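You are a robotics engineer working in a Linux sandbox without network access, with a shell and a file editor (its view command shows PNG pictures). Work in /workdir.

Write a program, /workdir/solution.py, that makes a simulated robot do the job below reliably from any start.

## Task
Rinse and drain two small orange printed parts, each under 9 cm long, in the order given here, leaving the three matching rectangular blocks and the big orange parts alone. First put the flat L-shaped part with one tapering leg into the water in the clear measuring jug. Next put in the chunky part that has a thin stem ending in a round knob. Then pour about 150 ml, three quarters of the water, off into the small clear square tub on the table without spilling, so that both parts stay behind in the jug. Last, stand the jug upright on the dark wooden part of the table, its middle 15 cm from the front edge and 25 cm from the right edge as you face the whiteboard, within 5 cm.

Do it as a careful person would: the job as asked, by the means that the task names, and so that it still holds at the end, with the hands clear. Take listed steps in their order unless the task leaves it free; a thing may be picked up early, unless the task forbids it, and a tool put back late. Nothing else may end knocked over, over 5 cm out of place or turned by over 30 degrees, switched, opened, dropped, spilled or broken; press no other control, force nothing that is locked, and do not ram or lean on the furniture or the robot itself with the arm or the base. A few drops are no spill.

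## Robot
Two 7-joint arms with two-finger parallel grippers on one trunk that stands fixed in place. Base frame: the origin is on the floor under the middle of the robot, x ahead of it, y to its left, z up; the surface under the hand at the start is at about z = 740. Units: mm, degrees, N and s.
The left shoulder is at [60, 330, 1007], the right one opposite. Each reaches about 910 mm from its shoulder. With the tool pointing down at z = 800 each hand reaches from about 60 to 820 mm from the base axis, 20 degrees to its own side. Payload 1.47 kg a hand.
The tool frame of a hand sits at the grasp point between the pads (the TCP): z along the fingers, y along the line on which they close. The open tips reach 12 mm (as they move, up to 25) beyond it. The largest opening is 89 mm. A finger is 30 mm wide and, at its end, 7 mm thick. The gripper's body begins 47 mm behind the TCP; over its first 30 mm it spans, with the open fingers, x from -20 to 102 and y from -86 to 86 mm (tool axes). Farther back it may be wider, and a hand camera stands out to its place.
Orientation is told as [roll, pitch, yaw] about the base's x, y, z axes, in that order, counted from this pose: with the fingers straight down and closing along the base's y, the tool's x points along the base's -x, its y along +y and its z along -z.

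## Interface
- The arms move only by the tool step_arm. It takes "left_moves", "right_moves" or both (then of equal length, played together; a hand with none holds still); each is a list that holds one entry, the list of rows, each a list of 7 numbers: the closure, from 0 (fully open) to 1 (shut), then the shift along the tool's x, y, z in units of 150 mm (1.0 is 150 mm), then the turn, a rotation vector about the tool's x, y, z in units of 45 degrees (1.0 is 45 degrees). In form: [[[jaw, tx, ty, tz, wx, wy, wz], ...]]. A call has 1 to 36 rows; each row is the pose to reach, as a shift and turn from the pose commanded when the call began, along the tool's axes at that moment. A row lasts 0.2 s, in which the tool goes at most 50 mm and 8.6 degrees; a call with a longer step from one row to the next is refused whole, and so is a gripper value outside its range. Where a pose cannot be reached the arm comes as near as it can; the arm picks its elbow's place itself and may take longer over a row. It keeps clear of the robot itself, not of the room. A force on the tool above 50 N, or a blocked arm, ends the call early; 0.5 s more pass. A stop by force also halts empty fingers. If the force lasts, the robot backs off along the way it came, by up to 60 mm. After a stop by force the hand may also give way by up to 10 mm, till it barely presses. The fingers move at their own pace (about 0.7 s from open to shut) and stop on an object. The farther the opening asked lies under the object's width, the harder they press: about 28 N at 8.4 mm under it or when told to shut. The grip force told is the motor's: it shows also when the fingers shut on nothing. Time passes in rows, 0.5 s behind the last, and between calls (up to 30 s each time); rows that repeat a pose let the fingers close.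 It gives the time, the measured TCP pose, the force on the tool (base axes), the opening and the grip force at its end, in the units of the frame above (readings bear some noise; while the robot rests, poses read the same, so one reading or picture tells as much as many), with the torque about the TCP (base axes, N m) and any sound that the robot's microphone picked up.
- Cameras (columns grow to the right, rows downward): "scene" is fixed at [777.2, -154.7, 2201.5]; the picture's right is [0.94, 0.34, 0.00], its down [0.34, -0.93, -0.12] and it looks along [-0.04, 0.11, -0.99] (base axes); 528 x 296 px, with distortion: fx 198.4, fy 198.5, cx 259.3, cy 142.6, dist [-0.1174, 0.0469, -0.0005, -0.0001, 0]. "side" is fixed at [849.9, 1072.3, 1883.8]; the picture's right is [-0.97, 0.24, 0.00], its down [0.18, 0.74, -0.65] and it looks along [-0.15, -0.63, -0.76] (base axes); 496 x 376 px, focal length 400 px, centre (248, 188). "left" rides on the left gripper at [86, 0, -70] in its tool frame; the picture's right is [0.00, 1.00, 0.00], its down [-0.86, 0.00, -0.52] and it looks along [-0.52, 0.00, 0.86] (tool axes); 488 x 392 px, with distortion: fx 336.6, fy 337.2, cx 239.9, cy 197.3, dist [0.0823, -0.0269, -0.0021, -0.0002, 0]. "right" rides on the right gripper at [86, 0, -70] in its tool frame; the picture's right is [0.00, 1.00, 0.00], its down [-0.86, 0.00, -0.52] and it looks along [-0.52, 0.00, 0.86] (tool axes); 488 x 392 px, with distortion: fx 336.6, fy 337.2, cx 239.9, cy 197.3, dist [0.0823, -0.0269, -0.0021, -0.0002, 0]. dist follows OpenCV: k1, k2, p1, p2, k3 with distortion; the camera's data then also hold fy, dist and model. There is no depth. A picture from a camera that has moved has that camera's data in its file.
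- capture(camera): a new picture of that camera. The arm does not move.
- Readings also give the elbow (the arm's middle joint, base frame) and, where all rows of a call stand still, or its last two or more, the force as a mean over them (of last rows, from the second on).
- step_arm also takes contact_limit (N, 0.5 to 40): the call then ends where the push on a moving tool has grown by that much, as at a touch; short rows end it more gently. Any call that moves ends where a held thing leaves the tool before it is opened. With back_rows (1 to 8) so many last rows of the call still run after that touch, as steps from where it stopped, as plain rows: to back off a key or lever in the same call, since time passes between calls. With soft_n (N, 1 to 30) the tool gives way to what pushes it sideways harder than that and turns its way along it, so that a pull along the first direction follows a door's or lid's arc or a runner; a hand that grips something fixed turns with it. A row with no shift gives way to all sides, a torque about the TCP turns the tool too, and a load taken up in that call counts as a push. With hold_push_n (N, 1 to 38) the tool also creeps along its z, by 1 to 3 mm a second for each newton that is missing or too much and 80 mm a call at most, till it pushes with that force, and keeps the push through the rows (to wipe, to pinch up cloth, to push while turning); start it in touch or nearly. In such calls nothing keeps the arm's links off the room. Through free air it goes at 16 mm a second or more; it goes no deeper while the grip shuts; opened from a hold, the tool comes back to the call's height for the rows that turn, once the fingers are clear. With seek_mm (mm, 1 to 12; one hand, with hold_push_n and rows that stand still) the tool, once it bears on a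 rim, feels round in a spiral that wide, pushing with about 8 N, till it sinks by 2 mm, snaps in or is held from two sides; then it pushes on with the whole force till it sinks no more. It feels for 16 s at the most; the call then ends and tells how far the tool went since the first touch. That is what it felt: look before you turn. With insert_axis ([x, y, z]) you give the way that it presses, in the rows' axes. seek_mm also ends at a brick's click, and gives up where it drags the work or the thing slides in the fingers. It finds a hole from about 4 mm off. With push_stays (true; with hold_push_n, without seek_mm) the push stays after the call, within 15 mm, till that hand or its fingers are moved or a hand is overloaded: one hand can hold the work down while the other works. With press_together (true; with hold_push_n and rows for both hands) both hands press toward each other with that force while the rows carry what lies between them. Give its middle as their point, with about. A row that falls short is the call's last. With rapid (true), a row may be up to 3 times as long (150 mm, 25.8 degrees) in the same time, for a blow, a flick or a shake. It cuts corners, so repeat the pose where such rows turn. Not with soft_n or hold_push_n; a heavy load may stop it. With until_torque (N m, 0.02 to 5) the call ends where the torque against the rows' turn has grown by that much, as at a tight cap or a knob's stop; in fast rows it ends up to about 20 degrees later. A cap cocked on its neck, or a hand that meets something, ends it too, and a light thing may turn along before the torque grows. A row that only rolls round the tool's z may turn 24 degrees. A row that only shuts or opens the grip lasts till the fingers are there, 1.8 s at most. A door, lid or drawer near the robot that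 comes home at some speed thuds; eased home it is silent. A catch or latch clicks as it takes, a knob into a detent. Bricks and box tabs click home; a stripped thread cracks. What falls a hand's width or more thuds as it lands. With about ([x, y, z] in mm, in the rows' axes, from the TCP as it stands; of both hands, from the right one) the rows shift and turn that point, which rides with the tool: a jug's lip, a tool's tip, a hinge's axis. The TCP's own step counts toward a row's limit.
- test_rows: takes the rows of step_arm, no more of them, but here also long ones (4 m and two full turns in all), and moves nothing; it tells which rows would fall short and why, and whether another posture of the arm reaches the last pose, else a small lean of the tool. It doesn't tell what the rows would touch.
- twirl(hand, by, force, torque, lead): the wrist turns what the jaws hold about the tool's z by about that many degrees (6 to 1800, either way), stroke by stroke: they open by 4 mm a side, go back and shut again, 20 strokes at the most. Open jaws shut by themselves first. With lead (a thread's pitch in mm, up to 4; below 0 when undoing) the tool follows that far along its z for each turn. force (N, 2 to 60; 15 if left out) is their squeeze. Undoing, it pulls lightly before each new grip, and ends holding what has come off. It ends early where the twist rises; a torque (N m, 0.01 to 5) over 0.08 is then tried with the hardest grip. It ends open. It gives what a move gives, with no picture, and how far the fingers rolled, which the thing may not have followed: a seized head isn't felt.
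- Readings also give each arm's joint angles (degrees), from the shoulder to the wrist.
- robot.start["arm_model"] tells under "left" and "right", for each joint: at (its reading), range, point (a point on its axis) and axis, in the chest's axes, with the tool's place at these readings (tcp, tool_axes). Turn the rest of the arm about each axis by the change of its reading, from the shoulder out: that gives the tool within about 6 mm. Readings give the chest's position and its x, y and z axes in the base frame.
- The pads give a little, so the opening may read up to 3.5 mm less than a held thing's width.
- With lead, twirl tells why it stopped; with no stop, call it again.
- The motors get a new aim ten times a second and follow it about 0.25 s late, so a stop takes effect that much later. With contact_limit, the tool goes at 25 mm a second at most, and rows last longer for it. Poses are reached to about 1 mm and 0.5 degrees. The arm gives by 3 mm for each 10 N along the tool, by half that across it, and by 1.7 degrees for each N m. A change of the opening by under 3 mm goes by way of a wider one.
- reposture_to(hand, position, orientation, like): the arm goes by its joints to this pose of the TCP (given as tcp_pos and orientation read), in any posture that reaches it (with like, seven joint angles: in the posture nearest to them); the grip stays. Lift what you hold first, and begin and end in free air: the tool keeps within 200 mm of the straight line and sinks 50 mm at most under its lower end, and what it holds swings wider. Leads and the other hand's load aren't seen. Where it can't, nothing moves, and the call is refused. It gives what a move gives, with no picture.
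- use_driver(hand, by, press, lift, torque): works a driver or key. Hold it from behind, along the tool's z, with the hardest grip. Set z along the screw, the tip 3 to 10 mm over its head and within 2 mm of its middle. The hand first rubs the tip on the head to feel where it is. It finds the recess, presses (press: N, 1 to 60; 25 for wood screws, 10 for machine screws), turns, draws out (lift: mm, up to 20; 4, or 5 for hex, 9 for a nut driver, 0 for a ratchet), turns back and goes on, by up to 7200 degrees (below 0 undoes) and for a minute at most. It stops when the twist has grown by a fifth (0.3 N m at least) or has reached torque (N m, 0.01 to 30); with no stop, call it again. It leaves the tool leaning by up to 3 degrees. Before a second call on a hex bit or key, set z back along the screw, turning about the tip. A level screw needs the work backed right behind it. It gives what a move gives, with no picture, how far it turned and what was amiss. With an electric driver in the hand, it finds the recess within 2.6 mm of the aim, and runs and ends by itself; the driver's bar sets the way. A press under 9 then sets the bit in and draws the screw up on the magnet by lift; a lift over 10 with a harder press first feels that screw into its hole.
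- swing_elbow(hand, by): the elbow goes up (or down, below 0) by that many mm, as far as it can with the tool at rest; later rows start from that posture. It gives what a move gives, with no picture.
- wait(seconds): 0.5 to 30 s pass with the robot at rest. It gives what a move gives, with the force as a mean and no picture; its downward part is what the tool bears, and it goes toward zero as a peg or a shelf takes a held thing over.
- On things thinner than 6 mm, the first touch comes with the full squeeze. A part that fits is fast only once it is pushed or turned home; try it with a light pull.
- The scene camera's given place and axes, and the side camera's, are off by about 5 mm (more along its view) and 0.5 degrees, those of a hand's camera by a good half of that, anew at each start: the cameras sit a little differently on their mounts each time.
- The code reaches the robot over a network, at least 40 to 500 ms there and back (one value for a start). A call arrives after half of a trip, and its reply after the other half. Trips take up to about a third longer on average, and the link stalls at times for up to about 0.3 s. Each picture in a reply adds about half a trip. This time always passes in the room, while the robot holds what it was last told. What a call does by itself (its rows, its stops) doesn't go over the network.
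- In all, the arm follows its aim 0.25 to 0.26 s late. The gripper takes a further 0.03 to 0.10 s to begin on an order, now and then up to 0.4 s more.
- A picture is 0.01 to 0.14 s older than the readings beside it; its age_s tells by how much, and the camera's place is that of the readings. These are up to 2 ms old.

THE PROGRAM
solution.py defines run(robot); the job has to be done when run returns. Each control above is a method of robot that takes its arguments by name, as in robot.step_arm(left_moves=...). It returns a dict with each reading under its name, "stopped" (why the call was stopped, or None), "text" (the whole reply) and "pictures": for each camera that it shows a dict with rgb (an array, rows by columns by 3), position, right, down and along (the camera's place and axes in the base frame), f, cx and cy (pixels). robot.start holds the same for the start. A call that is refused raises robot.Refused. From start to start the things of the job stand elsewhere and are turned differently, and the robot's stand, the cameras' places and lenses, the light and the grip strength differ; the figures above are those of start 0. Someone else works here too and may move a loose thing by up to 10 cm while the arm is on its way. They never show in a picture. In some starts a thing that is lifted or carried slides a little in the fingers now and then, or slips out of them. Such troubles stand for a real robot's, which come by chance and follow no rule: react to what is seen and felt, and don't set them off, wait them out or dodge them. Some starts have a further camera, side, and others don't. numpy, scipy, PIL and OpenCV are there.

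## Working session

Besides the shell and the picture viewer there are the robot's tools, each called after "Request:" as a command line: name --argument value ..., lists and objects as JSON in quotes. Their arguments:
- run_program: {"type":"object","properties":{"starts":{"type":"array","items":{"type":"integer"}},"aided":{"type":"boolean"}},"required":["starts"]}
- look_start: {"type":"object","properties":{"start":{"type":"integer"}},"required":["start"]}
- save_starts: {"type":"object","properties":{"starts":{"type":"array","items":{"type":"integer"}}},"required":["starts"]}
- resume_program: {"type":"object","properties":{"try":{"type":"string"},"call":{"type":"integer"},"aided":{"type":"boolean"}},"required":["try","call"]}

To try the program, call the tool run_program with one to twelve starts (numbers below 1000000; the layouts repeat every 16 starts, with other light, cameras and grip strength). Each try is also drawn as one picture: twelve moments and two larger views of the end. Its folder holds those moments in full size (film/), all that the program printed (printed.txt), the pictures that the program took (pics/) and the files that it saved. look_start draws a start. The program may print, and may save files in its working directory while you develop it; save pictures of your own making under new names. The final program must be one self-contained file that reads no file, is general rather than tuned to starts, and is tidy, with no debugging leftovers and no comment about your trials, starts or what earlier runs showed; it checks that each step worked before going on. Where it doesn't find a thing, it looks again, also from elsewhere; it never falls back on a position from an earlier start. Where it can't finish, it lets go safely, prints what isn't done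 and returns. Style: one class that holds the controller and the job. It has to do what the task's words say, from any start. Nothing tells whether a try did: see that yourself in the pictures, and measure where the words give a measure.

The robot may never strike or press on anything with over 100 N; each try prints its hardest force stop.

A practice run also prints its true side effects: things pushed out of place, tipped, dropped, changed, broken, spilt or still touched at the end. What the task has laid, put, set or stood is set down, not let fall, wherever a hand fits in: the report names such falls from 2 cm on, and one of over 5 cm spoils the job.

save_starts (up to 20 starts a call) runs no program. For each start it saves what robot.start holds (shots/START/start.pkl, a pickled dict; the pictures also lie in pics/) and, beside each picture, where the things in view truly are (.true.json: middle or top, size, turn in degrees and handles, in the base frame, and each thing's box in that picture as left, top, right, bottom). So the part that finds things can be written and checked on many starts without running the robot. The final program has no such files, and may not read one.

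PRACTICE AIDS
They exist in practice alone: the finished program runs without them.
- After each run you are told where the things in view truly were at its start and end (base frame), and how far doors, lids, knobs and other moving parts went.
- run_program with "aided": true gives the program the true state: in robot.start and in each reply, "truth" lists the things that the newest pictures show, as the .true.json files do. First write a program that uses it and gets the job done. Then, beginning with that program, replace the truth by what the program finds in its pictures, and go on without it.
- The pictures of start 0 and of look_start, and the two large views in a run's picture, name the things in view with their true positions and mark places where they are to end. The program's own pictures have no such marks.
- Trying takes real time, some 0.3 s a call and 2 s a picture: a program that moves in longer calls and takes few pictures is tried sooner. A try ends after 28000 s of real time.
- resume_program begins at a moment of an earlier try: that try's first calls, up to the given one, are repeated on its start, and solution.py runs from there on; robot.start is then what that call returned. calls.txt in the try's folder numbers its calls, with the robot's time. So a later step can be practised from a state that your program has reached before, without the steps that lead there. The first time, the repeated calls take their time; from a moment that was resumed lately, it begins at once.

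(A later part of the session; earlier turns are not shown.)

```bash
cd /workdir && ls && wc -l src/*.py && cat build.sh && cat ex8.py && cat src/z_dev.py && cat src/y_run.py
```

```text
__pycache__
base.py
base2.py
build.sh
cam.py
core.py
data.py
ex1.py
ex10.py
ex11.py
ex11a.py
ex11b.py
ex2.py
ex3.py
ex4.py
ex5.py
ex6.py
ex7.py
ex8.py
ex9.py
h1.py
kin.py
lg.sh
lib.py
m_all.txt
m_rand.txt
mock.py
mont.py
old_pourplan.py
p1.py
p2.py
p3.py
p4.py
p5.py
p6.py
p7.py
p8.py
pics
q1.py
q2.py
r1.py
r2.py
r3.py
r4.py
r5.py
r6.py
r7.py
r8.py
r9.py
runs
shots
show.py
solution.py
src
src_v1
start0
t1.py
t2.py
t3.py
t4.py
t5.py
t6.py
t7.py
t8.py
t9.py
v
  156 src/a_head.py
   22 src/b_cam.py
   97 src/b_models.py
  213 src/b_see.py
  147 src/c_motion.py
   89 src/d_moves.py
   82 src/e_look.py
  122 src/f_parts.py
  173 src/g_jug.py
   29 src/h_job.py
    4 src/y_run.py
   66 src/z_dev.py
 1200 total
#!/bin/bash
# build.sh [extra.py] : with extra a dev build, without it the final file
cd /workdir
cat src/a_head.py src/b_cam.py src/b_models.py src/b_see.py > core.py; printf '\n\n' >> core.py
cat src/c_motion.py src/d_moves.py src/e_look.py src/f_parts.py src/g_jug.py src/h_job.py >> core.py
if [ -n "$1" ]; then cat core.py src/z_dev.py $1 > solution.py; else cat core.py src/y_run.py > solution.py; fi
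python3 -m py_compile solution.py && wc -l solution.py
class Dev2(Dev):
    def leave_jug(s,hand):
        s.look(hand,'leave'); t=[t for t in (s.shots[-1]['truth'] or []) if t['name']=='measuring jug']; s.log('leave',t and (t[0]['centre'],t[0].get('tilt'))); super().leave_jug(hand)
    def tip(s,hand,az,b,rate):
        if b==CARRY_TILT: s.look(s.other(hand),'poured'); s.look(hand,'poured')
        return super().tip(hand,az,b,rate)
def run(robot):
    c=Dev2(robot)
    try: c.do_job()
    except Exception as e: c.log(_tb.format_exc()); print('CRASH',repr(e))
    c.dump()


import pickle, time as _time, sys as _sys, traceback as _tb
np.set_printoptions(precision=0, suppress=True, linewidth=170)
def _p(p): return '(%.0f %.0f %.0f)'%(*p[:2,3],heading(p[:3,1])-90 if heading(p[:3,1])>-90 else heading(p[:3,1])+270)
class Dev(JugRinser):
    """Logs and records only."""
    def __init__(s, robot):
        super().__init__(robot); s.shots=[]; s.known={}; s.lines=[]; s.t0=_time.time(); s.note(robot.start)
    def log(s,*a,loud=False):
        line='%.0f/%.0f '%(s.readings['time'],_time.time()-s.t0)+' '.join(str(x) for x in a); s.lines.append(line); open('log.txt','a').write(line+'\n')
        if loud: print(line)
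    def note(s, rep):
        for t in rep.get('truth') or []:
            if t['name'] not in('measuring jug','empty parts tub','printed gripper finger','printed pivot arm'): continue
            o=s.known.get(t['name'])
            if o and np.linalg.norm(np.subtract(o['centre'],t['centre']))>8 and s.closure['left']<1 and s.closure['right']<1: s.log('TRUTH',t['name'],o['centre'],o.get('yaw'),'->',t['centre'],t.get('yaw'),t.get('tilt'))
            s.known[t['name']]=t
    def look(s, cam, tag=None):
        rep=s.robot.capture(camera=cam); s.note(rep); pic=dict(rep['pictures'][cam])
        pic.update(tag=tag or _sys._getframe(1).f_code.co_name, cam=cam, truth=rep.get('truth'), jug=s.jug, tub=s.tub, readings={k:v for k,v in s.readings.items() if k not in('pictures','truth','text','arm_model')})
        s.shots.append(pic); s.log('look',len(s.shots)-1,cam,pic['tag']); return pic
    def dump(s): pickle.dump(s.shots, open('shots.pkl','wb'))
    def step(s, hand, poses, **o):
        w=s.opening(hand); r=super().step(hand,poses,**o); s.note(s.readings); t=s.readings['text']
        snd=[l for l in t.split('\n') if 'sound' in l or 'hear' in l]
        if r or snd: s.log('STOP',hand,s.pose(hand)[:3,3],s.readings[hand+'_force'],'w',w,s.opening(hand),(r or '')[:110],snd)
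        elif len(poses)>1 and s.closure[hand]==1 and abs(w-s.opening(hand))>0.8: s.log('WIDTH',w,s.opening(hand))
        return r
    def move(s, hand, path, *a, **o):
        r=super().move(hand,path,*a,**o)
        if r=='the arm fell short': s.log('SHORT',hand,path[-1][:3,3],s.pose(hand)[:3,3],s.joints(hand),loud=True)
        return r
    def reposture(s,hand,pose,joints):
        r=super().reposture(hand,pose,joints); s.log('reposture',hand,r,s.joints(hand),s.readings['stopped'] or ''); return r
    def locate(s,v,near):
        r=super().locate(v,near); s.log('locate',v['name'],_p(r[0]),'area %.0f'%orange_in(r[1],r[0])); return r
    def find(s,part,near,doubted):
        r=super().find(part,near,doubted); s.log('find',part['name'],_p(r[2]),'z %.0f like %.2f'%(r[2][2,3],r[1]),loud=near is not None); return r
    def plan_pinch(s,*a):
        r=super().plan_pinch(*a); s.log('pinch plan',r and (r[0],'%.2f'%r[2][0],r[2][1][1][:3,3],'az %.0f lean %.0f w %.0f'%(heading(r[2][1][1][:3,0]),np.degrees(np.arccos(min(1,-r[2][1][1][2,2]))),r[2][2]))); return r
    def pinch(s,hand,*a):
        r=super().pinch(hand,*a); s.log('pinched',r,s.opening(hand),loud=not r); return r
    def release(s,hand,*a):
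        s.log('release',s.pose(hand)[:3,3],s.opening(hand),s.readings[hand+'_force'],loud=s.opening(hand)<5 and not a); return super().release(hand,*a)
    def tub_is_still_there(s):
        r=super().tub_is_still_there(); s.log('tub there',r,loud=not r); return r
    def watch_tub(s,hand):
        super().watch_tub(hand); s.log('watchers',s.watchers)
    def jug_is_still_there(s,hand):
        r=super().jug_is_still_there(hand); s.log('still there',r,loud=not r); return r
    def find_goal(s):
        r=super().find_goal(); s.log('goal',r); return r
    def plan_hold(s,f):
        t=_time.time(); r=super().plan_hold(f); s.log('hold',r and (r[0],r[1][:3,3],r[2]),'%.0fs'%(_time.time()-t),loud=r is None); return r
    def take_jug(s,*a):
        r=super().take_jug(*a); s.log('take',r,s.opening(a[0]),loud=not r); s.dump(); return r
    def weigh(s,hand,sec):
        w=s.w=super().weigh(hand,sec); s.log('weigh',sec,'%.2f'%w,'tool',s.pose(hand)[:3,3],s.opening(hand),s.readings[hand+'_moment']); return w
    def check_grip(s,hand):
        super().check_grip(hand); t=[t for t in (s.shots[-1]['truth'] or []) if t['name']=='measuring jug']; s.shots[-1]['grip']=s.grip
        s.log('grip lean %.0f err %.1f support %.2f tilt %.1f'%(np.degrees(np.arccos(min(1,-s.grip[2,2]))),s.pivot_error,find_pivot(s.shots[-1],s.pose(hand),s.grip)[0],np.degrees(np.arccos(min(1,s.held_jug(hand)[2,2])))),'true',t and t[0].get('tilt'))
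    def tip(s,hand,az,b,rate):
        r=super().tip(hand,az,b,rate); s.log('tip az %.0f -> %.1f'%(az,b),r,s.joints(hand)); return r
    def pour(s,*a):
        r=super().pour(*a); s.log('poured',r,'%.0f ml'%(150+(s.drained_weight-s.w)/NEWTON_PER_ML) if s.drained_weight else '',loud=True); s.dump(); return r


def run(robot):
    JugRinser(robot).do_job()
```

```bash
cd /workdir && cat src/a_head.py src/b_cam.py src/b_models.py
```

```text
"""Rinse two printed parts in a measuring jug, pour most of the water off and stand the jug aside.

Lengths are in mm, angles in degrees and forces in N. A pose is a 4 x 4 matrix in the base frame.
"""
import itertools

import cv2
import numpy as np
from scipy.optimize import minimize
from scipy.spatial import ConvexHull
from scipy.spatial.transform import Rotation

# The job.
POUR_ML = 150.0
NEWTON_PER_ML = 0.00981
GOAL_FROM_CORNER = (150.0, 250.0, 0.0)

# The room.
TABLE_Z = 740.0
TRAVEL_Z = 1010.0                       # the tool crosses the table at this height or above
TABLE_AREA = ((200, -700), (1000, 800))
WOOD_AREA = ((240, -600), (660, 700))
UP = np.array([0.0, 0.0, 1.0])

# The hands. Places are in the tool frame.
HANDS = ("left", "right")
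ZERO_ORIENTATION = np.diag([-1.0, 1.0, -1.0])
CAMERA_PLACE = np.array([86.0, 0.0, -70.0])
CAMERA_AXES = np.array([[0.0, 1.0, 0.0], [-0.855, 0.0, -0.518], [-0.518, 0.0, 0.855]])
FULL_OPENING = 89.0
TOUCH = 4.0                             # a careful move ends at this force
HAND_BALLS = np.array([[0, 30, 5, 22], [0, -30, 5, 22], [0, 45, -40, 32], [0, -45, -40, 32], [0, 0, -90, 52],
                       [0, 0, -150, 50], [0, 0, -210, 50], [80, 25, -75, 32], [80, -25, -75, 32]], float)

# Views, as the hand, its camera's place and the place on the table that it looks at.
WOOD_VIEWS = (("left", (520, 170, 1340), (420, 150)), ("right", (520, -130, 1340), (420, -110)),
              ("left", (520, 420, 1340), (420, 420)), ("right", (520, -380, 1340), (420, -380)))
BENCH_VIEWS = (("left", (520, 340, 1230), (690, 330)), ("right", (540, -180, 1230), (730, -130)),
               ("left", (620, 130, 1280), (760, 100)), ("left", (560, 560, 1280), (720, 600)),
               ("right", (540, -400, 1280), (720, -400)))
CORNER_VIEWS = (("right", (470, -500, 1280), (350, -500)), ("right", (450, -680, 1280), (330, -700)),
                ("right", (520, -330, 1280), (400, -320)))
RESTING_VIEWS = {"left": ((430, 560, 1230), (430, 220, TABLE_Z), 20), "right": ((430, -560, 1230), (430, -140, TABLE_Z), -20)}

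# The jug, from the middle of its foot, with x toward the spout.
JUG_HEIGHT = 145.0
JUG_LIP = np.array([72.0, 0.0, JUG_HEIGHT])
JUG_MIDDLE = np.array([-7.0, 0.0, 0.0])  # between the middle of its foot and that of its outline
RELEASE_Z = TABLE_Z + 121               # the knuckles stay just over the rim
HANDLE_WIDTH = 21.5
HANDLE_OPENING = 72.0
HANDLE_GRIPS = ((0.0, 25, (-77, 0, 130)), (0.1, 15, (-73, 0, 130)), (0.3, 0, (-69, 0, 133)))  # cost, lean and place
LIFT = 120.0
CARRY_TILT = 20.0                       # carried a little tipped, the jug twists the grip less
DRY_TILT = 50.0                         # no water leaves the jug yet
FIRST_TILT = 68.0                       # about half of the pour is out
LIKELY_TILT = 81.0                      # the arm must be able to tip this far
MOST_TILT = 88.0
TUB_HEIGHT = 85.0

LIKENESS = 0.8                          # a patch must be this like a part to be taken for it


def unit(vector):
    vector = np.asarray(vector, float)
    return vector / np.linalg.norm(vector)


def turn(axis, degrees):
    """The pose that only turns, about "x", "y" or "z"."""
    pose = np.eye(4)
    pose[:3, :3] = Rotation.from_euler(axis, degrees, degrees=True).as_matrix()
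    return pose


def shift(vector):
    """The pose that only shifts."""
    pose = np.eye(4)
    pose[:len(vector), 3] = vector
    return pose


def standing(x, y, yaw):
    """The pose of a thing that stands on the table."""
    return shift([x, y, TABLE_Z]) @ turn("z", yaw)


def apply(pose, points):
    return np.asarray(points, float) @ pose[:3, :3].T + pose[:3, 3]


def heading(vector):
    return float(np.degrees(np.arctan2(vector[1], vector[0])))


def wrap(degrees):
    return (degrees + 180.0) % 360.0 - 180.0


def apart(a, b):
    """The distance between two poses as seen from above."""
    return float(np.linalg.norm(a[:2, 3] - b[:2, 3]))


def gap(a, b):
    """The distance and the angle between two poses."""
    cosine = (np.trace(a[:3, :3].T @ b[:3, :3]) - 1) / 2
    return float(np.linalg.norm(a[:3, 3] - b[:3, 3])), float(np.degrees(np.arccos(np.clip(cosine, -1, 1))))


def blend(a, b, share):
    """The pose that share of the straight way from a to b."""
    twist = Rotation.from_matrix(a[:3, :3].T @ b[:3, :3]).as_rotvec()
    pose = shift(a[:3, 3] + share * (b[:3, 3] - a[:3, 3]))
    pose[:3, :3] = a[:3, :3] @ Rotation.from_rotvec(share * twist).as_matrix()
    return pose


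def around(pose, reach):
    """The corners of a square of the table round a pose."""
    return pose[:2, 3] - reach, pose[:2, 3] + reach


def tool_pose(place, azimuth, lean=0.0):
    """Fingers down, then leaned toward the azimuth, with the hand camera on that side."""
    return shift(place) @ turn("z", azimuth) @ turn("y", -lean) @ turn("x", 180)


def viewing_pose(eye, target, azimuth):
    """The tool pose whose camera looks from eye at target, the picture's top toward the azimuth."""
    along = unit(np.subtract(target, eye))
    right = unit(np.cross(along, turn("z", azimuth)[:3, 0]))
    pose = np.eye(4)
    pose[:3, :3] = Rotation.from_matrix(np.column_stack([right, np.cross(along, right), along]) @ CAMERA_AXES).as_matrix()
    pose[:3, 3] = eye - pose[:3, :3] @ CAMERA_PLACE
    return pose


def pouring_pose(tub, azimuth, tilt):
    """The jug tipped toward the azimuth, its lip over the tub and as low as its wall allows."""
    height = np.interp(tilt, [20, 35, 45, 55, 62, 75], [155, 90, 60, 42, 33, 28])
    over = shift(tub[:3, 3] + UP * (TUB_HEIGHT + height)) @ turn("z", azimuth)
    return over @ shift([-8, 0, 0]) @ turn("y", tilt) @ shift(-JUG_LIP)


def carrying_path(start, end, swing, steps=8):
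    """Jug poses from start to end, turning by swing about the vertical."""
    unturned = shift(end[:3, 3]) @ turn("z", -swing) @ shift(-end[:3, 3]) @ end
    path = []
    for share in np.linspace(0, 1, steps + 1):
        pose = blend(start, unturned, share)
        pose[:3, :3] = turn("z", share * swing)[:3, :3] @ pose[:3, :3]
        path.append(pose)
    return path


def project(picture, points):
    """Pixels of points in the base frame."""
    axes = np.array([picture["right"], picture["down"], picture["along"]])
    local = (np.asarray(points, float) - picture["position"]) @ axes.T
    depth = np.maximum(local[..., 2], 1e-3)
    x, y = np.clip(local[..., 0] / depth, -1.5, 1.5), np.clip(local[..., 1] / depth, -1.2, 1.2)
    k1, k2, p1, p2, k3 = picture.get("dist", np.zeros(5))
    r = x * x + y * y
    radial = 1 + r * (k1 + r * (k2 + r * k3))
    u = x * radial + 2 * p1 * x * y + p2 * (r + 2 * x * x)
    v = y * radial + p1 * (r + 2 * y * y) + 2 * p2 * x * y
    return np.stack([u * picture["f"] + picture["cx"], v * picture.get("fy", picture["f"]) + picture["cy"]], -1)


def on_level(picture, pixel, height):
    """The point at a height that a pixel shows."""
    lens = np.array([[picture["f"], 0, picture["cx"]], [0, picture.get("fy", picture["f"]), picture["cy"]], [0, 0, 1]])
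    x, y = cv2.undistortPoints(np.array([[pixel]], float), lens, np.array(picture.get("dist", np.zeros(5))))[0, 0]
    ray = x * np.array(picture["right"]) + y * np.array(picture["down"]) + picture["along"]
    return picture["position"] + ray * (height - picture["position"][2]) / ray[2]


def rounded(x, y, half_x, half_y, radius, steps=4):
    """The outline of a rectangle with round corners."""
    angles = np.radians(np.arange(4)[:, None] * 90 + np.linspace(0, 90, steps))
    signs = np.array([[1, 1], [-1, 1], [-1, -1], [1, -1]])[:, None]
    arcs = radius * np.stack([np.cos(angles), np.sin(angles)], -1)
    return ([x, y] + signs * [half_x - radius, half_y - radius] + arcs).reshape(-1, 2)


def disc(x, y, radius, steps=10):
    return rounded(x, y, radius, radius, radius, steps)


def solid(*levels):
    """The corners of a convex body from pairs of a height and an outline."""
    return np.concatenate([np.column_stack([outline, np.full(len(outline), z)]) for z, outline in levels])


def printed_part(name, *prisms):
    """A part made of prisms, each an outline and a height, about its centre of mass."""
    bodies, skin, masses, centres = [], [], [], []
    for outline, height in prisms:
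        outline = np.array(outline, float)
        moments = cv2.moments(outline.astype(np.float32))
        masses.append(moments["m00"] * height)
        centres.append([moments["m10"] / moments["m00"], moments["m01"] / moments["m00"], height / 2])
        bodies.append(solid((0, outline), (height, outline)))
        ring = np.concatenate([np.linspace(a, b, int(np.linalg.norm(b - a) / 2) + 1, endpoint=False)
                               for a, b in zip(outline, np.roll(outline, -1, 0))])
        skin.append(solid(*((z, ring) for z in np.linspace(0, height, int(height / 4) + 2))))
    centre = np.average(centres, 0, masses)
    bodies = [body - centre for body in bodies]
    return {"name": name, "bodies": bodies, "skin": np.concatenate(skin) - centre,
            "rests": resting_poses(np.concatenate(bodies))}


def resting_poses(corners):
    """The poses in which a body lies firmly on the plane z = 0, the one on its base first."""
    poses = []
    for *down, offset in sorted(ConvexHull(corners).equations.tolist(), key=lambda face: face[2]):
        pose = shift(-offset * UP)
        pose[:3, :3] = Rotation.align_vectors([-UP], [down])[0].as_matrix()
        placed = apply(pose, corners)
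        foot = cv2.convexHull(placed[placed[:, 2] < 0.3, :2].astype(np.float32))
        if cv2.pointPolygonTest(foot, (0, 0), True) > 1.5 and all(pose[2, :3] @ known[2, :3] < 0.98 for known in poses):
            poses.append(pose)
    return poses


def rest_of(part, pose):
    """The resting pose of a part that has the same side down as a pose."""
    return max(part["rests"], key=lambda rest: rest[2, :3] @ pose[2, :3])


def pinches(points):
    """Firm pinches of a part that lies on z = 0 round the origin, as cost, tool pose, width and opening."""
    found = []
    for azimuth, lean in itertools.product(range(0, 360, 3), (0, 20, 40, 55)):
        level = points @ turn("z", azimuth)[:3, :3]
        for offset in range(-32, 33, 4):
            tips = turn("z", azimuth) @ tool_pose([offset, 0, 3.5 + 15 * np.sin(np.radians(lean))], 0, lean)
            x, _, z = ((points - tips[:3, 3]) @ tips[:3, :3]).T
            between, beside = level[(z < -1.5) & (np.abs(x) < 13)], level[(z < -1.5) & (np.abs(x) < 20), 1]
            if len(between) < 40 or np.ptp(beside) > 72:
                continue
            low, high = between[:, 1].min(), between[:, 1].max()
            first, second = between[between[:, 1] < low + 1.3, ::2], between[between[:, 1] > high - 1.3, ::2]
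            facing = np.minimum(first.max(0), second.max(0)) - np.maximum(first.min(0), second.min(0))
            if facing.min() < 2:
                continue
            cost = (0.6 * (1 - np.minimum(facing / 11, 1).prod()) + abs(offset) / 70 + (lean / 92) ** 2
                    + ((high - low) / 82) ** 4 + 0.08 * max(0, np.ptp(beside) - (high - low) - 2))
            finger_reach = np.sqrt(55 ** 2 - ((high - low) / 2 - 9) ** 2) - 30
            opening = min(FULL_OPENING, np.ptp(beside) + 22)
            found.append((cost, tips @ shift([0, -(low + high) / 2, -finger_reach]), high - low, opening))
    distinct = []
    for pinch in sorted(found, key=lambda pinch: pinch[0]):
        if pinch[0] < 1.4 and all(d > 14 or angle > 16 for d, angle in (gap(pinch[1], kept[1]) for kept in distinct)):
            distinct.append(pinch)
    return distinct


JUG = {"name": "the jug",
       "bodies": [solid((0, disc(0, 0, 50)), (JUG_HEIGHT, disc(0, 0, 60))),
                  solid((75, [(55, 0)]), (JUG_HEIGHT, [(45, 39), (45, -39), (69, 10), (69, -10), JUG_LIP[:2]])),
                  solid((124, rounded(-75, 0, 23, 10.8, 1)), (136, rounded(-71, 0, 19, 10.8, 1))),
                  solid((32, rounded(-92, 0, 4, 8.8, 3)), (124, rounded(-93, 0, 5, 10.8, 3)))],
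       "search yaws": (0,), "fit yaws": range(0, 360, 5)}
TUB = {"name": "the tub",
       "bodies": [solid((0, rounded(0, 0, 28.5, 28.5, 10)), (TUB_HEIGHT, rounded(0, 0, 38, 38, 15)))],
       "search yaws": (0, 30, 60), "fit yaws": range(0, 90, 10)}
PARTS = (printed_part("the flat L-shaped part",
                      ([(-33, 16), (-33, 23), (-22.5, 29), (31.5, 3), (33.5, -10), (5.5, -12.5), (-27.7, 9.7)], 15),
                      ([(33.5, -10), (11.8, -34), (2.7, -30), (1.8, -27), (5.5, -11), (30, -8)], 15)),
         printed_part("the chunky part with the knob",
                      (rounded(0, -24, 22.8, 8.7, 4), 25.5), (rounded(12, 2, 9.2, 30, 8.7), 11), (disc(12, 22, 7.5, 4), 18)))
```

```bash
cd /workdir && cat src/b_see.py src/c_motion.py
```

```text
def sample(image, pixels, outside=0.0):
    """The image's values at an array of pixels."""
    places = pixels.reshape(-1, pixels.shape[-2], 2).astype(np.float32)
    return cv2.remap(image, places, None, cv2.INTER_LINEAR, borderValue=outside).reshape(pixels.shape[:-1])


def flatten(picture, image, pose, half, step):
    """A square of the image laid on the xy plane of a pose, with rows along x and columns along y."""
    span = np.arange(-half, half + step / 2, step)
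    x, y = np.meshgrid(span, span, indexing="ij")
    return sample(image, project(picture, apply(pose, np.stack([x, y, 0 * x], -1))))


def log_colours(picture, blur):
    return np.log(cv2.GaussianBlur(picture["rgb"].astype(np.float32), (0, 0), blur) + 6)


def climb(score, sizes):
    """The values near zero at which a score is highest, and that score."""
    simplex = np.vstack([np.zeros(len(sizes)), np.diag(sizes)])
    found = minimize(lambda values: -score(values), simplex[0], method="Nelder-Mead",
                     options=dict(initial_simplex=simplex, xatol=0.15, fatol=1e-3, maxfev=100 * len(sizes)))
    return found.x, -found.fun


def nudge(pose, values):
    """The pose shifted in x and y and turned about the vertical."""
    return shift(pose[:3, 3] + [values[0], values[1], 0]) @ turn("z", values[2]) @ shift(-pose[:3, 3]) @ pose


def find_corner(picture):
    """The contrast and the pose of the table's front right corner: the floor is redder than the dark wood."""
    colours = log_colours(picture, 1.0)
    redness = colours[..., 0] - colours[..., 2]
    centre = on_level(picture, (picture["cx"], picture["cy"]), TABLE_Z)

    def mean(flat, x0, x1, y0, y1):
        box = cv2.blur(flat, ((y1 - y0) // 2, (x1 - x0) // 2), anchor=(0, 0), borderType=cv2.BORDER_CONSTANT)
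        return np.roll(box, (-x0 // 2, -y0 // 2), (0, 1))

    found = []
    for yaw in np.arange(-12, 12.1, 1.0):
        frame = standing(*centre[:2], yaw)
        flat = flatten(picture, redness, frame, 330, 2.0)
        seen = mean(flatten(picture, np.ones_like(redness), frame, 330, 2.0), -24, 160, -20, 34) > 0.99
        side = np.clip(mean(flat, 0, 6, -6, 0) - mean(flat, 0, 6, 0, 6), -0.4, 0.4)
        front = np.clip(mean(flat, -10, 0, 0, 4) - mean(flat, 0, 10, 0, 4), -0.4, 0.4)
        side, front, beyond = mean(side, 0, 220, 0, 2), mean(front, 0, 2, 4, 34), mean(side, -26, -8, 0, 2)
        contrast = seen * (np.minimum(side, 1.5 * front - np.abs(beyond)) + side)
        cell = np.unravel_index(np.argmax(contrast), contrast.shape)
        found.append((contrast[cell], frame @ shift(2.0 * np.array(cell) - 331)))
    return max(found, key=lambda match: match[0])


def silhouette(picture, bodies, pose, spacing):
    """Points on the outline of joined convex bodies, and the outline's outward normals in the picture."""
    placed = [apply(pose, body) for body in bodies]
    pixels = [project(picture, body).astype(np.float32) for body in placed]
    hulls = [cv2.convexHull(flat, returnPoints=False)[:, 0] for flat in pixels]
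    points, normals = [], []
    for n, (body, flat, hull) in enumerate(zip(placed, pixels, hulls)):
        loop = np.r_[hull, hull[0]]
        sides = np.diff(flat[loop], axis=0)
        lengths = np.linalg.norm(sides, axis=1) + 1e-6
        ends, count = np.r_[0, np.cumsum(lengths)], int(lengths.sum() / spacing) + 1
        at = np.interp((np.arange(count) + 0.5) / count * ends[-1], ends, np.arange(len(loop)))
        side, share = at.astype(int), at[:, None] % 1
        on_hull = body[loop[side]] * (1 - share) + body[loop[side + 1]] * share
        outward = sides[side][:, ::-1] * [1, -1] / lengths[side, None]
        probes = project(picture, on_hull) + 1.5 * outward
        free = np.ones(len(at), bool)
        for other in set(range(len(bodies))) - {n}:
            corners = pixels[other][hulls[other]]
            edges, to_probe = np.roll(corners, -1, 0) - corners, probes[:, None] - corners
            free &= (edges[:, 0] * to_probe[..., 1] - edges[:, 1] * to_probe[..., 0]).min(1) < 0
        points.append(on_hull[free])
        normals.append(outward[free])
    return np.concatenate(points), np.concatenate(normals)


def softened(picture, figure, place, blur):
    """The figure blurred by about so many mm at a place, and that blur in pixels."""
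    pixels = float(np.clip(blur * picture["f"] / np.linalg.norm(place - picture["position"]), 0.8, 6))
    return cv2.GaussianBlur(figure, (0, 0), pixels), pixels


def edge_support(picture, figure, blur, points, normals):
    """The share of an outline at which the figure is brighter inside than outside."""
    pixels = project(picture, points)
    step = sample(figure, pixels - 1.4 * blur * normals, np.nan) - sample(figure, pixels + 1.4 * blur * normals, np.nan)
    return np.maximum(np.nan_to_num(step / (np.abs(step) + 0.15)), -0.2).mean(-1)


def fit_outline(picture, figure, bodies, pose, blurs=(3.0, 1.2), moved=nudge, sizes=(1.3, 1.3, 2)):
    """Fits the outline of bodies to the figure. Gives the support and the pose."""
    for blur in blurs:
        soft, pixels = softened(picture, figure, apply(pose, bodies[0].mean(0)), blur)
        values, support = climb(lambda values: edge_support(
            picture, soft, pixels, *silhouette(picture, bodies, moved(pose, values), 2.5 * pixels)), blur * np.array(sizes))
        pose = moved(pose, values)
    return support, pose


def search_outline(picture, figure, bodies, poses, places):
    """Tries each pose round each place of the table. Gives pairs of support and pose, the best first."""
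    offsets = np.array([(x, y, 0) for x in range(-22, 23, 4) for y in range(-22, 23, 4)], float)
    found = []
    for place in places:
        soft, pixels = softened(picture, figure, apply(standing(*place, 0), bodies[0].mean(0)), 3.0)
        for pose in standing(*place, 0) @ np.array(poses):
            points, normals = silhouette(picture, bodies, pose, 3 * pixels)
            support = edge_support(picture, soft, pixels, points + offsets[:, None], normals)
            found.append((support.max(), shift(offsets[support.argmax()]) @ pose))
    return ranked(found)


def ranked(matches):
    return sorted(matches, key=lambda match: -match[0])


def cheapest(choices):
    return min(choices, key=lambda choice: choice[0])


def places_in(picture, low, high):
    """A grid of table places between two corners, as far as the picture shows them."""
    places = np.array(list(itertools.product(*(np.arange(a + 24, b + 24, 48) for a, b in zip(low, high)))))
    pixels = project(picture, np.column_stack([places, np.full(len(places), TABLE_Z)]))
    return places[np.all((pixels > -10) & (pixels < np.add(picture["rgb"].shape[1::-1], 10)), 1)]


def paleness(picture):
    """A figure in which clear things stand out from the dark wood."""
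    return log_colours(picture, 0.5)[..., 2].copy()


def orange(picture, purity=0.5):
    """A figure that is one on orange plastic, which pales where it is brightly lit, and zero elsewhere."""
    red, green, blue = cv2.GaussianBlur(picture["rgb"].astype(np.float32), (0, 0), 0.6).transpose(2, 0, 1)
    warm = (red - blue > np.minimum(purity * red + 12, 80)) & (red - green > np.minimum(0.3 * red, 42))
    return (warm & (green > 0.24 * red)).astype(np.float32)


def covered_by(picture, bodies, pose, margin=0):
    """Which pixels show convex bodies, or lie within a margin in mm round them."""
    figure = np.zeros(picture["rgb"].shape[:2], np.uint8)
    for body in bodies:
        cv2.fillConvexPoly(figure, cv2.convexHull(project(picture, apply(pose, body)).round().astype(np.int32)), 1)
    size = 2 * round(margin * picture["f"] / np.linalg.norm(pose[:3, 3] - picture["position"])) + 1
    return cv2.dilate(figure, np.ones((size, size), np.uint8)) > 0


def find_vessel(picture, vessel, low, high, expected=()):
    """The best match of an upright vessel between two corners of the table or at expected poses.

    Gives the support and the pose.
    """
    figure, bodies = paleness(picture), vessel["bodies"]
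    poses = [turn("z", yaw) for yaw in vessel["search yaws"]]
    fits = [(0.0, None)] + [fit_outline(picture, figure, bodies, pose) for pose in expected]
    for _, pose in search_outline(picture, figure, bodies[:1], poses, places_in(picture, low, high))[:2]:
        pose = fit_outline(picture, figure, bodies[:1], pose, (2.5,))[1]
        soft, pixels = softened(picture, figure, pose[:3, 3], 2.5)
        turned = [pose @ turn("z", yaw) for yaw in vessel["fit yaws"]]
        supports = [edge_support(picture, soft, pixels, *silhouette(picture, bodies, p, 2 * pixels)) for p in turned]
        fits.append(fit_outline(picture, figure, bodies, turned[np.argmax(supports)]))
    return ranked(fits)[0]


def find_part(picture, part, rests, low, high):
    """Matches of a part between two corners of the table, as pairs of likeness and pose, the best first.

    The likeness is one where both the outline and the area agree fully with an orange patch.
    """
    mask, bodies = orange(picture), part["bodies"]
    places = [place for place in places_in(picture, low, high)
              if flatten(picture, mask, standing(*place, 0) @ shift(10 * UP), 24, 4).mean() > 0.08]
    poses = [turn("z", yaw) @ rest for rest in rests for yaw in range(0, 360, 12)]
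    fits, tried = [], []
    for _, pose in search_outline(picture, 0.3 * mask, bodies, poses, places)[:60]:
        if len(tried) < 4 + len(rests) and all(d > 12 or angle > 30 for d, angle in (gap(pose, p) for p in tried)):
            tried.append(pose)
            support, pose = fit_outline(picture, 0.3 * mask, bodies, pose, (2.0, 1.0), sizes=(1.3, 1.3, 3))
            model, patch = covered_by(picture, bodies, pose), covered_by(picture, bodies, pose, 6) & (mask > 0)
            fits.append((0.8 * support + 0.5 * np.sum(model & patch) / max(1, np.sum(model | patch)), pose))
    return ranked(fits)


def find_pivot(picture, tool, grip):
    """Matches the foot of the held jug. Gives the support and the angle by which it has pivoted between the pads."""
    soft, matches = cv2.GaussianBlur(paleness(picture), (0, 0), 2.0), [(0.0, 0.0)]
    sideways = np.linspace(-4, 4, 5)[:, None, None] * tool[:3, 1]
    for pivot in np.arange(-6, 16, 0.5):
        jug = tool @ turn("y", pivot) @ np.linalg.inv(grip)
        points, normals = silhouette(picture, JUG["bodies"][:1], jug, 4)
        foot = (points - jug[:3, 3]) @ jug[:3, 2] < 45
        if foot.any():
            matches.append((edge_support(picture, soft, 2.0, points[foot] + sideways, normals[foot]).max(), pivot))
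    return ranked(matches)[0]


def clutter_round(picture, part, pose):
    """A figure that is one on the dark and the orange things round a part."""
    grey = cv2.GaussianBlur(picture["rgb"].mean(2).astype(np.float32), (0, 0), 0.8)
    ground = np.percentile(flatten(picture, grey, standing(*pose[:2, 3], 0), 60, 3), 60)
    return np.float32(np.maximum(orange(picture), grey < 0.35 * ground) * ~covered_by(picture, part["bodies"], pose, 3))


def orange_in(picture, jug):
    """The area in square mm that orange things cover on the water in the jug."""
    flat = flatten(picture, orange(picture, 0.3), jug @ shift(35 * UP), 56, 2.0)
    x, y = np.meshgrid(*[np.linspace(-56, 56, len(flat))] * 2)
    return 4.0 * float(flat[np.hypot(x, y) < 56].sum())
class JugRinser:
    """The controller of both arms and the job that it does."""

    def __init__(self, robot):
        self.robot = robot
        self.readings = robot.start
        self.models = robot.start["arm_model"]
        self.chest = np.array(robot.start["chest position"], float)
        self.closure = {hand: 0.0 for hand in HANDS}
        self.working = "left"
        self.table_views = itertools.cycle(BENCH_VIEWS + WOOD_VIEWS)
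        self.known_pinches = {}
        self.jug = self.tub = None
        self.grip = None                # the pose of the tool on the held jug
        self.pivot_error = 0.0          # the pivot that the hand's camera shows while the jug still stands
        self.jug_in_the_way = True
        self.alarms = {"jug": 0, "tub": 0}
        self.watchers = {}
        self.drained_weight = None

    # ------------------------------------------------------------------ readings

    def pose(self, hand):
        pose = shift(self.readings[hand + "_tcp_pos"])
        angles = self.readings[hand + "_orientation"]
        pose[:3, :3] = Rotation.from_euler("xyz", angles, degrees=True).as_matrix() @ ZERO_ORIENTATION
        return pose

    def joints(self, hand):
        return np.array(self.readings[hand + "_joint angles"], float)

    def opening(self, hand):
        return self.readings[hand + "_gripper_width"]

    def weigh(self, hand, seconds):
        """The mean downward force on the tool."""
        self.readings = self.robot.wait(seconds=seconds)
        return -self.readings[hand + "_mean force"][2]

    def holds_something(self, hand):
        return self.closure[hand] == 1 and self.opening(hand) > 5

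    def from_shoulder(self, hand, pose):
        """The level way from the arm's shoulder to the wrist, for a tool pose."""
        return (apply(pose, [0, 0, -170]) - self.chest - self.models[hand]["point"][0])[:2]

    @staticmethod
    def other(hand):
        return HANDS[hand == "left"]

    # ------------------------------------------------------------------ kinematics

    def forward(self, hand, joints):
        """Tool places, tool axes, joint places and joint axes for rows of joint angles."""
        model, count = self.models[hand], len(joints)
        rotation, offset = np.tile(np.eye(3), (count, 1, 1)), np.tile(self.chest, (count, 1))
        places, axes = np.empty((count, 7, 3)), np.empty((count, 7, 3))
        for j in range(7):
            axis, point = unit(model["axis"][j]), np.array(model["point"][j])
            places[:, j], axes[:, j] = rotation @ point + offset, rotation @ axis
            cross = np.cross(np.eye(3), axis)
            angle = np.radians(joints[:, j] - model["at"][j])[:, None, None]
            rotation = rotation @ (np.eye(3) + np.sin(angle) * cross + (1 - np.cos(angle)) * (cross @ cross))
            offset = places[:, j] - rotation @ point
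        return rotation @ model["tcp"] + offset, rotation @ np.transpose(model["tool_axes"]), places, axes

    def solve(self, hand, poses, joints, rounds, centring=0.0):
        """Brings each row of joint angles to its pose. Gives the angles and their strain."""
        low, high = np.transpose(self.models[hand]["range"])
        for left in range(rounds, -1, -1):
            tcp, tool, places, axes = self.forward(hand, joints)
            twist = Rotation.from_matrix(poses[..., :3, :3] @ tool.transpose(0, 2, 1)).as_rotvec()
            error = np.hstack([(poses[..., :3, 3] - tcp) / 250, twist])
            if left == 0:
                break
            jacobian = np.concatenate([np.cross(axes, tcp[:, None] - places) / 250, axes], 2)
            inverse = jacobian @ np.linalg.inv(jacobian.transpose(0, 2, 1) @ jacobian + 2e-3 * np.eye(6))
            pull = -centring * (left > 5) * ((2 * joints - low - high) / (high - low)) ** 3
            step = pull + np.einsum("nij,nj->ni", inverse, error - np.einsum("nij,ni->nj", jacobian, pull))
            step /= np.maximum(1, np.abs(step).max(1, keepdims=True) / 0.35)
            joints = np.clip(joints + np.degrees(step), low, high)
        missed = np.linalg.norm(error, axis=1) > 0.012
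        return joints, self.strain(hand, joints, places) + 10.0 * missed

    def strain(self, hand, joints, places):
        """How near postures are to a limit or a collision: 0 is at ease, 1 is too near."""
        low, high = np.transpose(self.models[hand]["range"])
        elbow, wrist, flange = places[:, 3], places[:, 5], places[:, 6]
        links = np.stack([elbow, (elbow + wrist) / 2, wrist, flange], 1)
        others = self.forward(self.other(hand), self.joints(self.other(hand))[None])[2][0]
        terms = [(35 - np.minimum(joints - low, high - joints).min(1)) / 27,
                 (62 - joints[:, 3]) / 27, (joints[:, 3] - 138) / 24,
                 (35 - joints[:, 5]) / 75, (np.abs(joints[:, 2]) - 25) / 70,
                 (1100 - elbow[:, 2]) / 150, (TABLE_Z + 150 - wrist[:, 2]) / 55,
                 (200 - np.linalg.norm(links[..., :2], axis=2).min(1)) / 70,
                 (200 - np.linalg.norm(links[:, :, None] - others[:2], axis=3).min((1, 2))) / 50,
                 (95 - self.clearance(links).min(1)) / 30]
        return np.linalg.norm(np.maximum(terms, 0), ord=4, axis=0)

    def clearance(self, points):
        """How far points are from the vessels that stand on the table."""
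        columns = [] if self.tub is None else [(self.tub, 48, TUB_HEIGHT)]
        if self.jug is not None and self.jug_in_the_way:
            columns += [(self.jug, 66, JUG_HEIGHT), (self.jug @ shift([-80, 0, 0]), 22, JUG_HEIGHT)]
        distances = [np.full(points.shape[:-1], 500.0)]
        for foot, radius, height in columns:
            aside = np.linalg.norm(points[..., :2] - foot[:2, 3], axis=-1) - radius
            distances.append(np.hypot(np.maximum(aside, 0), np.maximum(points[..., 2] - TABLE_Z - height, 0)))
        return np.min(distances, 0)

    def postures(self, hand, poses):
        """Several postures for each pose, from spread guesses. Gives angles and strains by pose."""
        sense = np.sign(self.models[hand]["axis"][0][2])
        seeds = np.array([[0, 15, 0, 100, roll, 60, spin] for roll, spin in
                          ((0, 0), (0, 120), (0, -120), (60, -110), (-60, 110), (60, 60), (-60, -60))], float)
        joints = np.tile(np.vstack([seeds, self.joints(hand)]), (len(poses), 1, 1))
        for rows, pose in zip(joints, poses):
            rows[:-1, 0] = sense * heading(self.from_shoulder(hand, pose))
        joints, strain = self.solve(hand, np.repeat(poses, len(seeds) + 1, 0), joints.reshape(-1, 7), 30, centring=0.2)
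        return joints.reshape(len(poses), -1, 7), strain.reshape(len(poses), -1)

    def track(self, hand, joints, paths):
        """Follows one path of poses from each posture. Gives the last angles and the worst strain."""
        worst = np.zeros(len(joints))
        for poses in np.swapaxes(paths, 0, 1):
            joints, strain = self.solve(hand, poses, joints, 5)
            worst = np.maximum(worst, strain)
        return joints, worst

    def easiest(self, options, hands=HANDS):
        """Picks from options that each begin with a cost and a path of tool poses.

        Gives the hand, its posture at the beginning of the path and the option, or None if all are too hard.
        """
        choices = []
        for hand in hands if options else ():
            paths = np.array([option[1] for option in options])
            joints = self.postures(hand, paths[:, 0])[0]
            each = joints.shape[1]
            joints = joints.reshape(-1, 7)
            strain = self.track(hand, joints, np.repeat(paths, each, 0))[1]
            costs = (np.repeat([option[0] for option in options], each) + strain + 10 * (strain > 1.1)
                     + np.abs(joints - self.joints(hand)).max(1) / 800 + 0.2 * (hand != self.working))
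            if costs.min() < 10:
                choices.append((costs.min(), hand, joints[costs.argmin()], options[costs.argmin() // each]))
        return cheapest(choices)[1:] if choices else None
```

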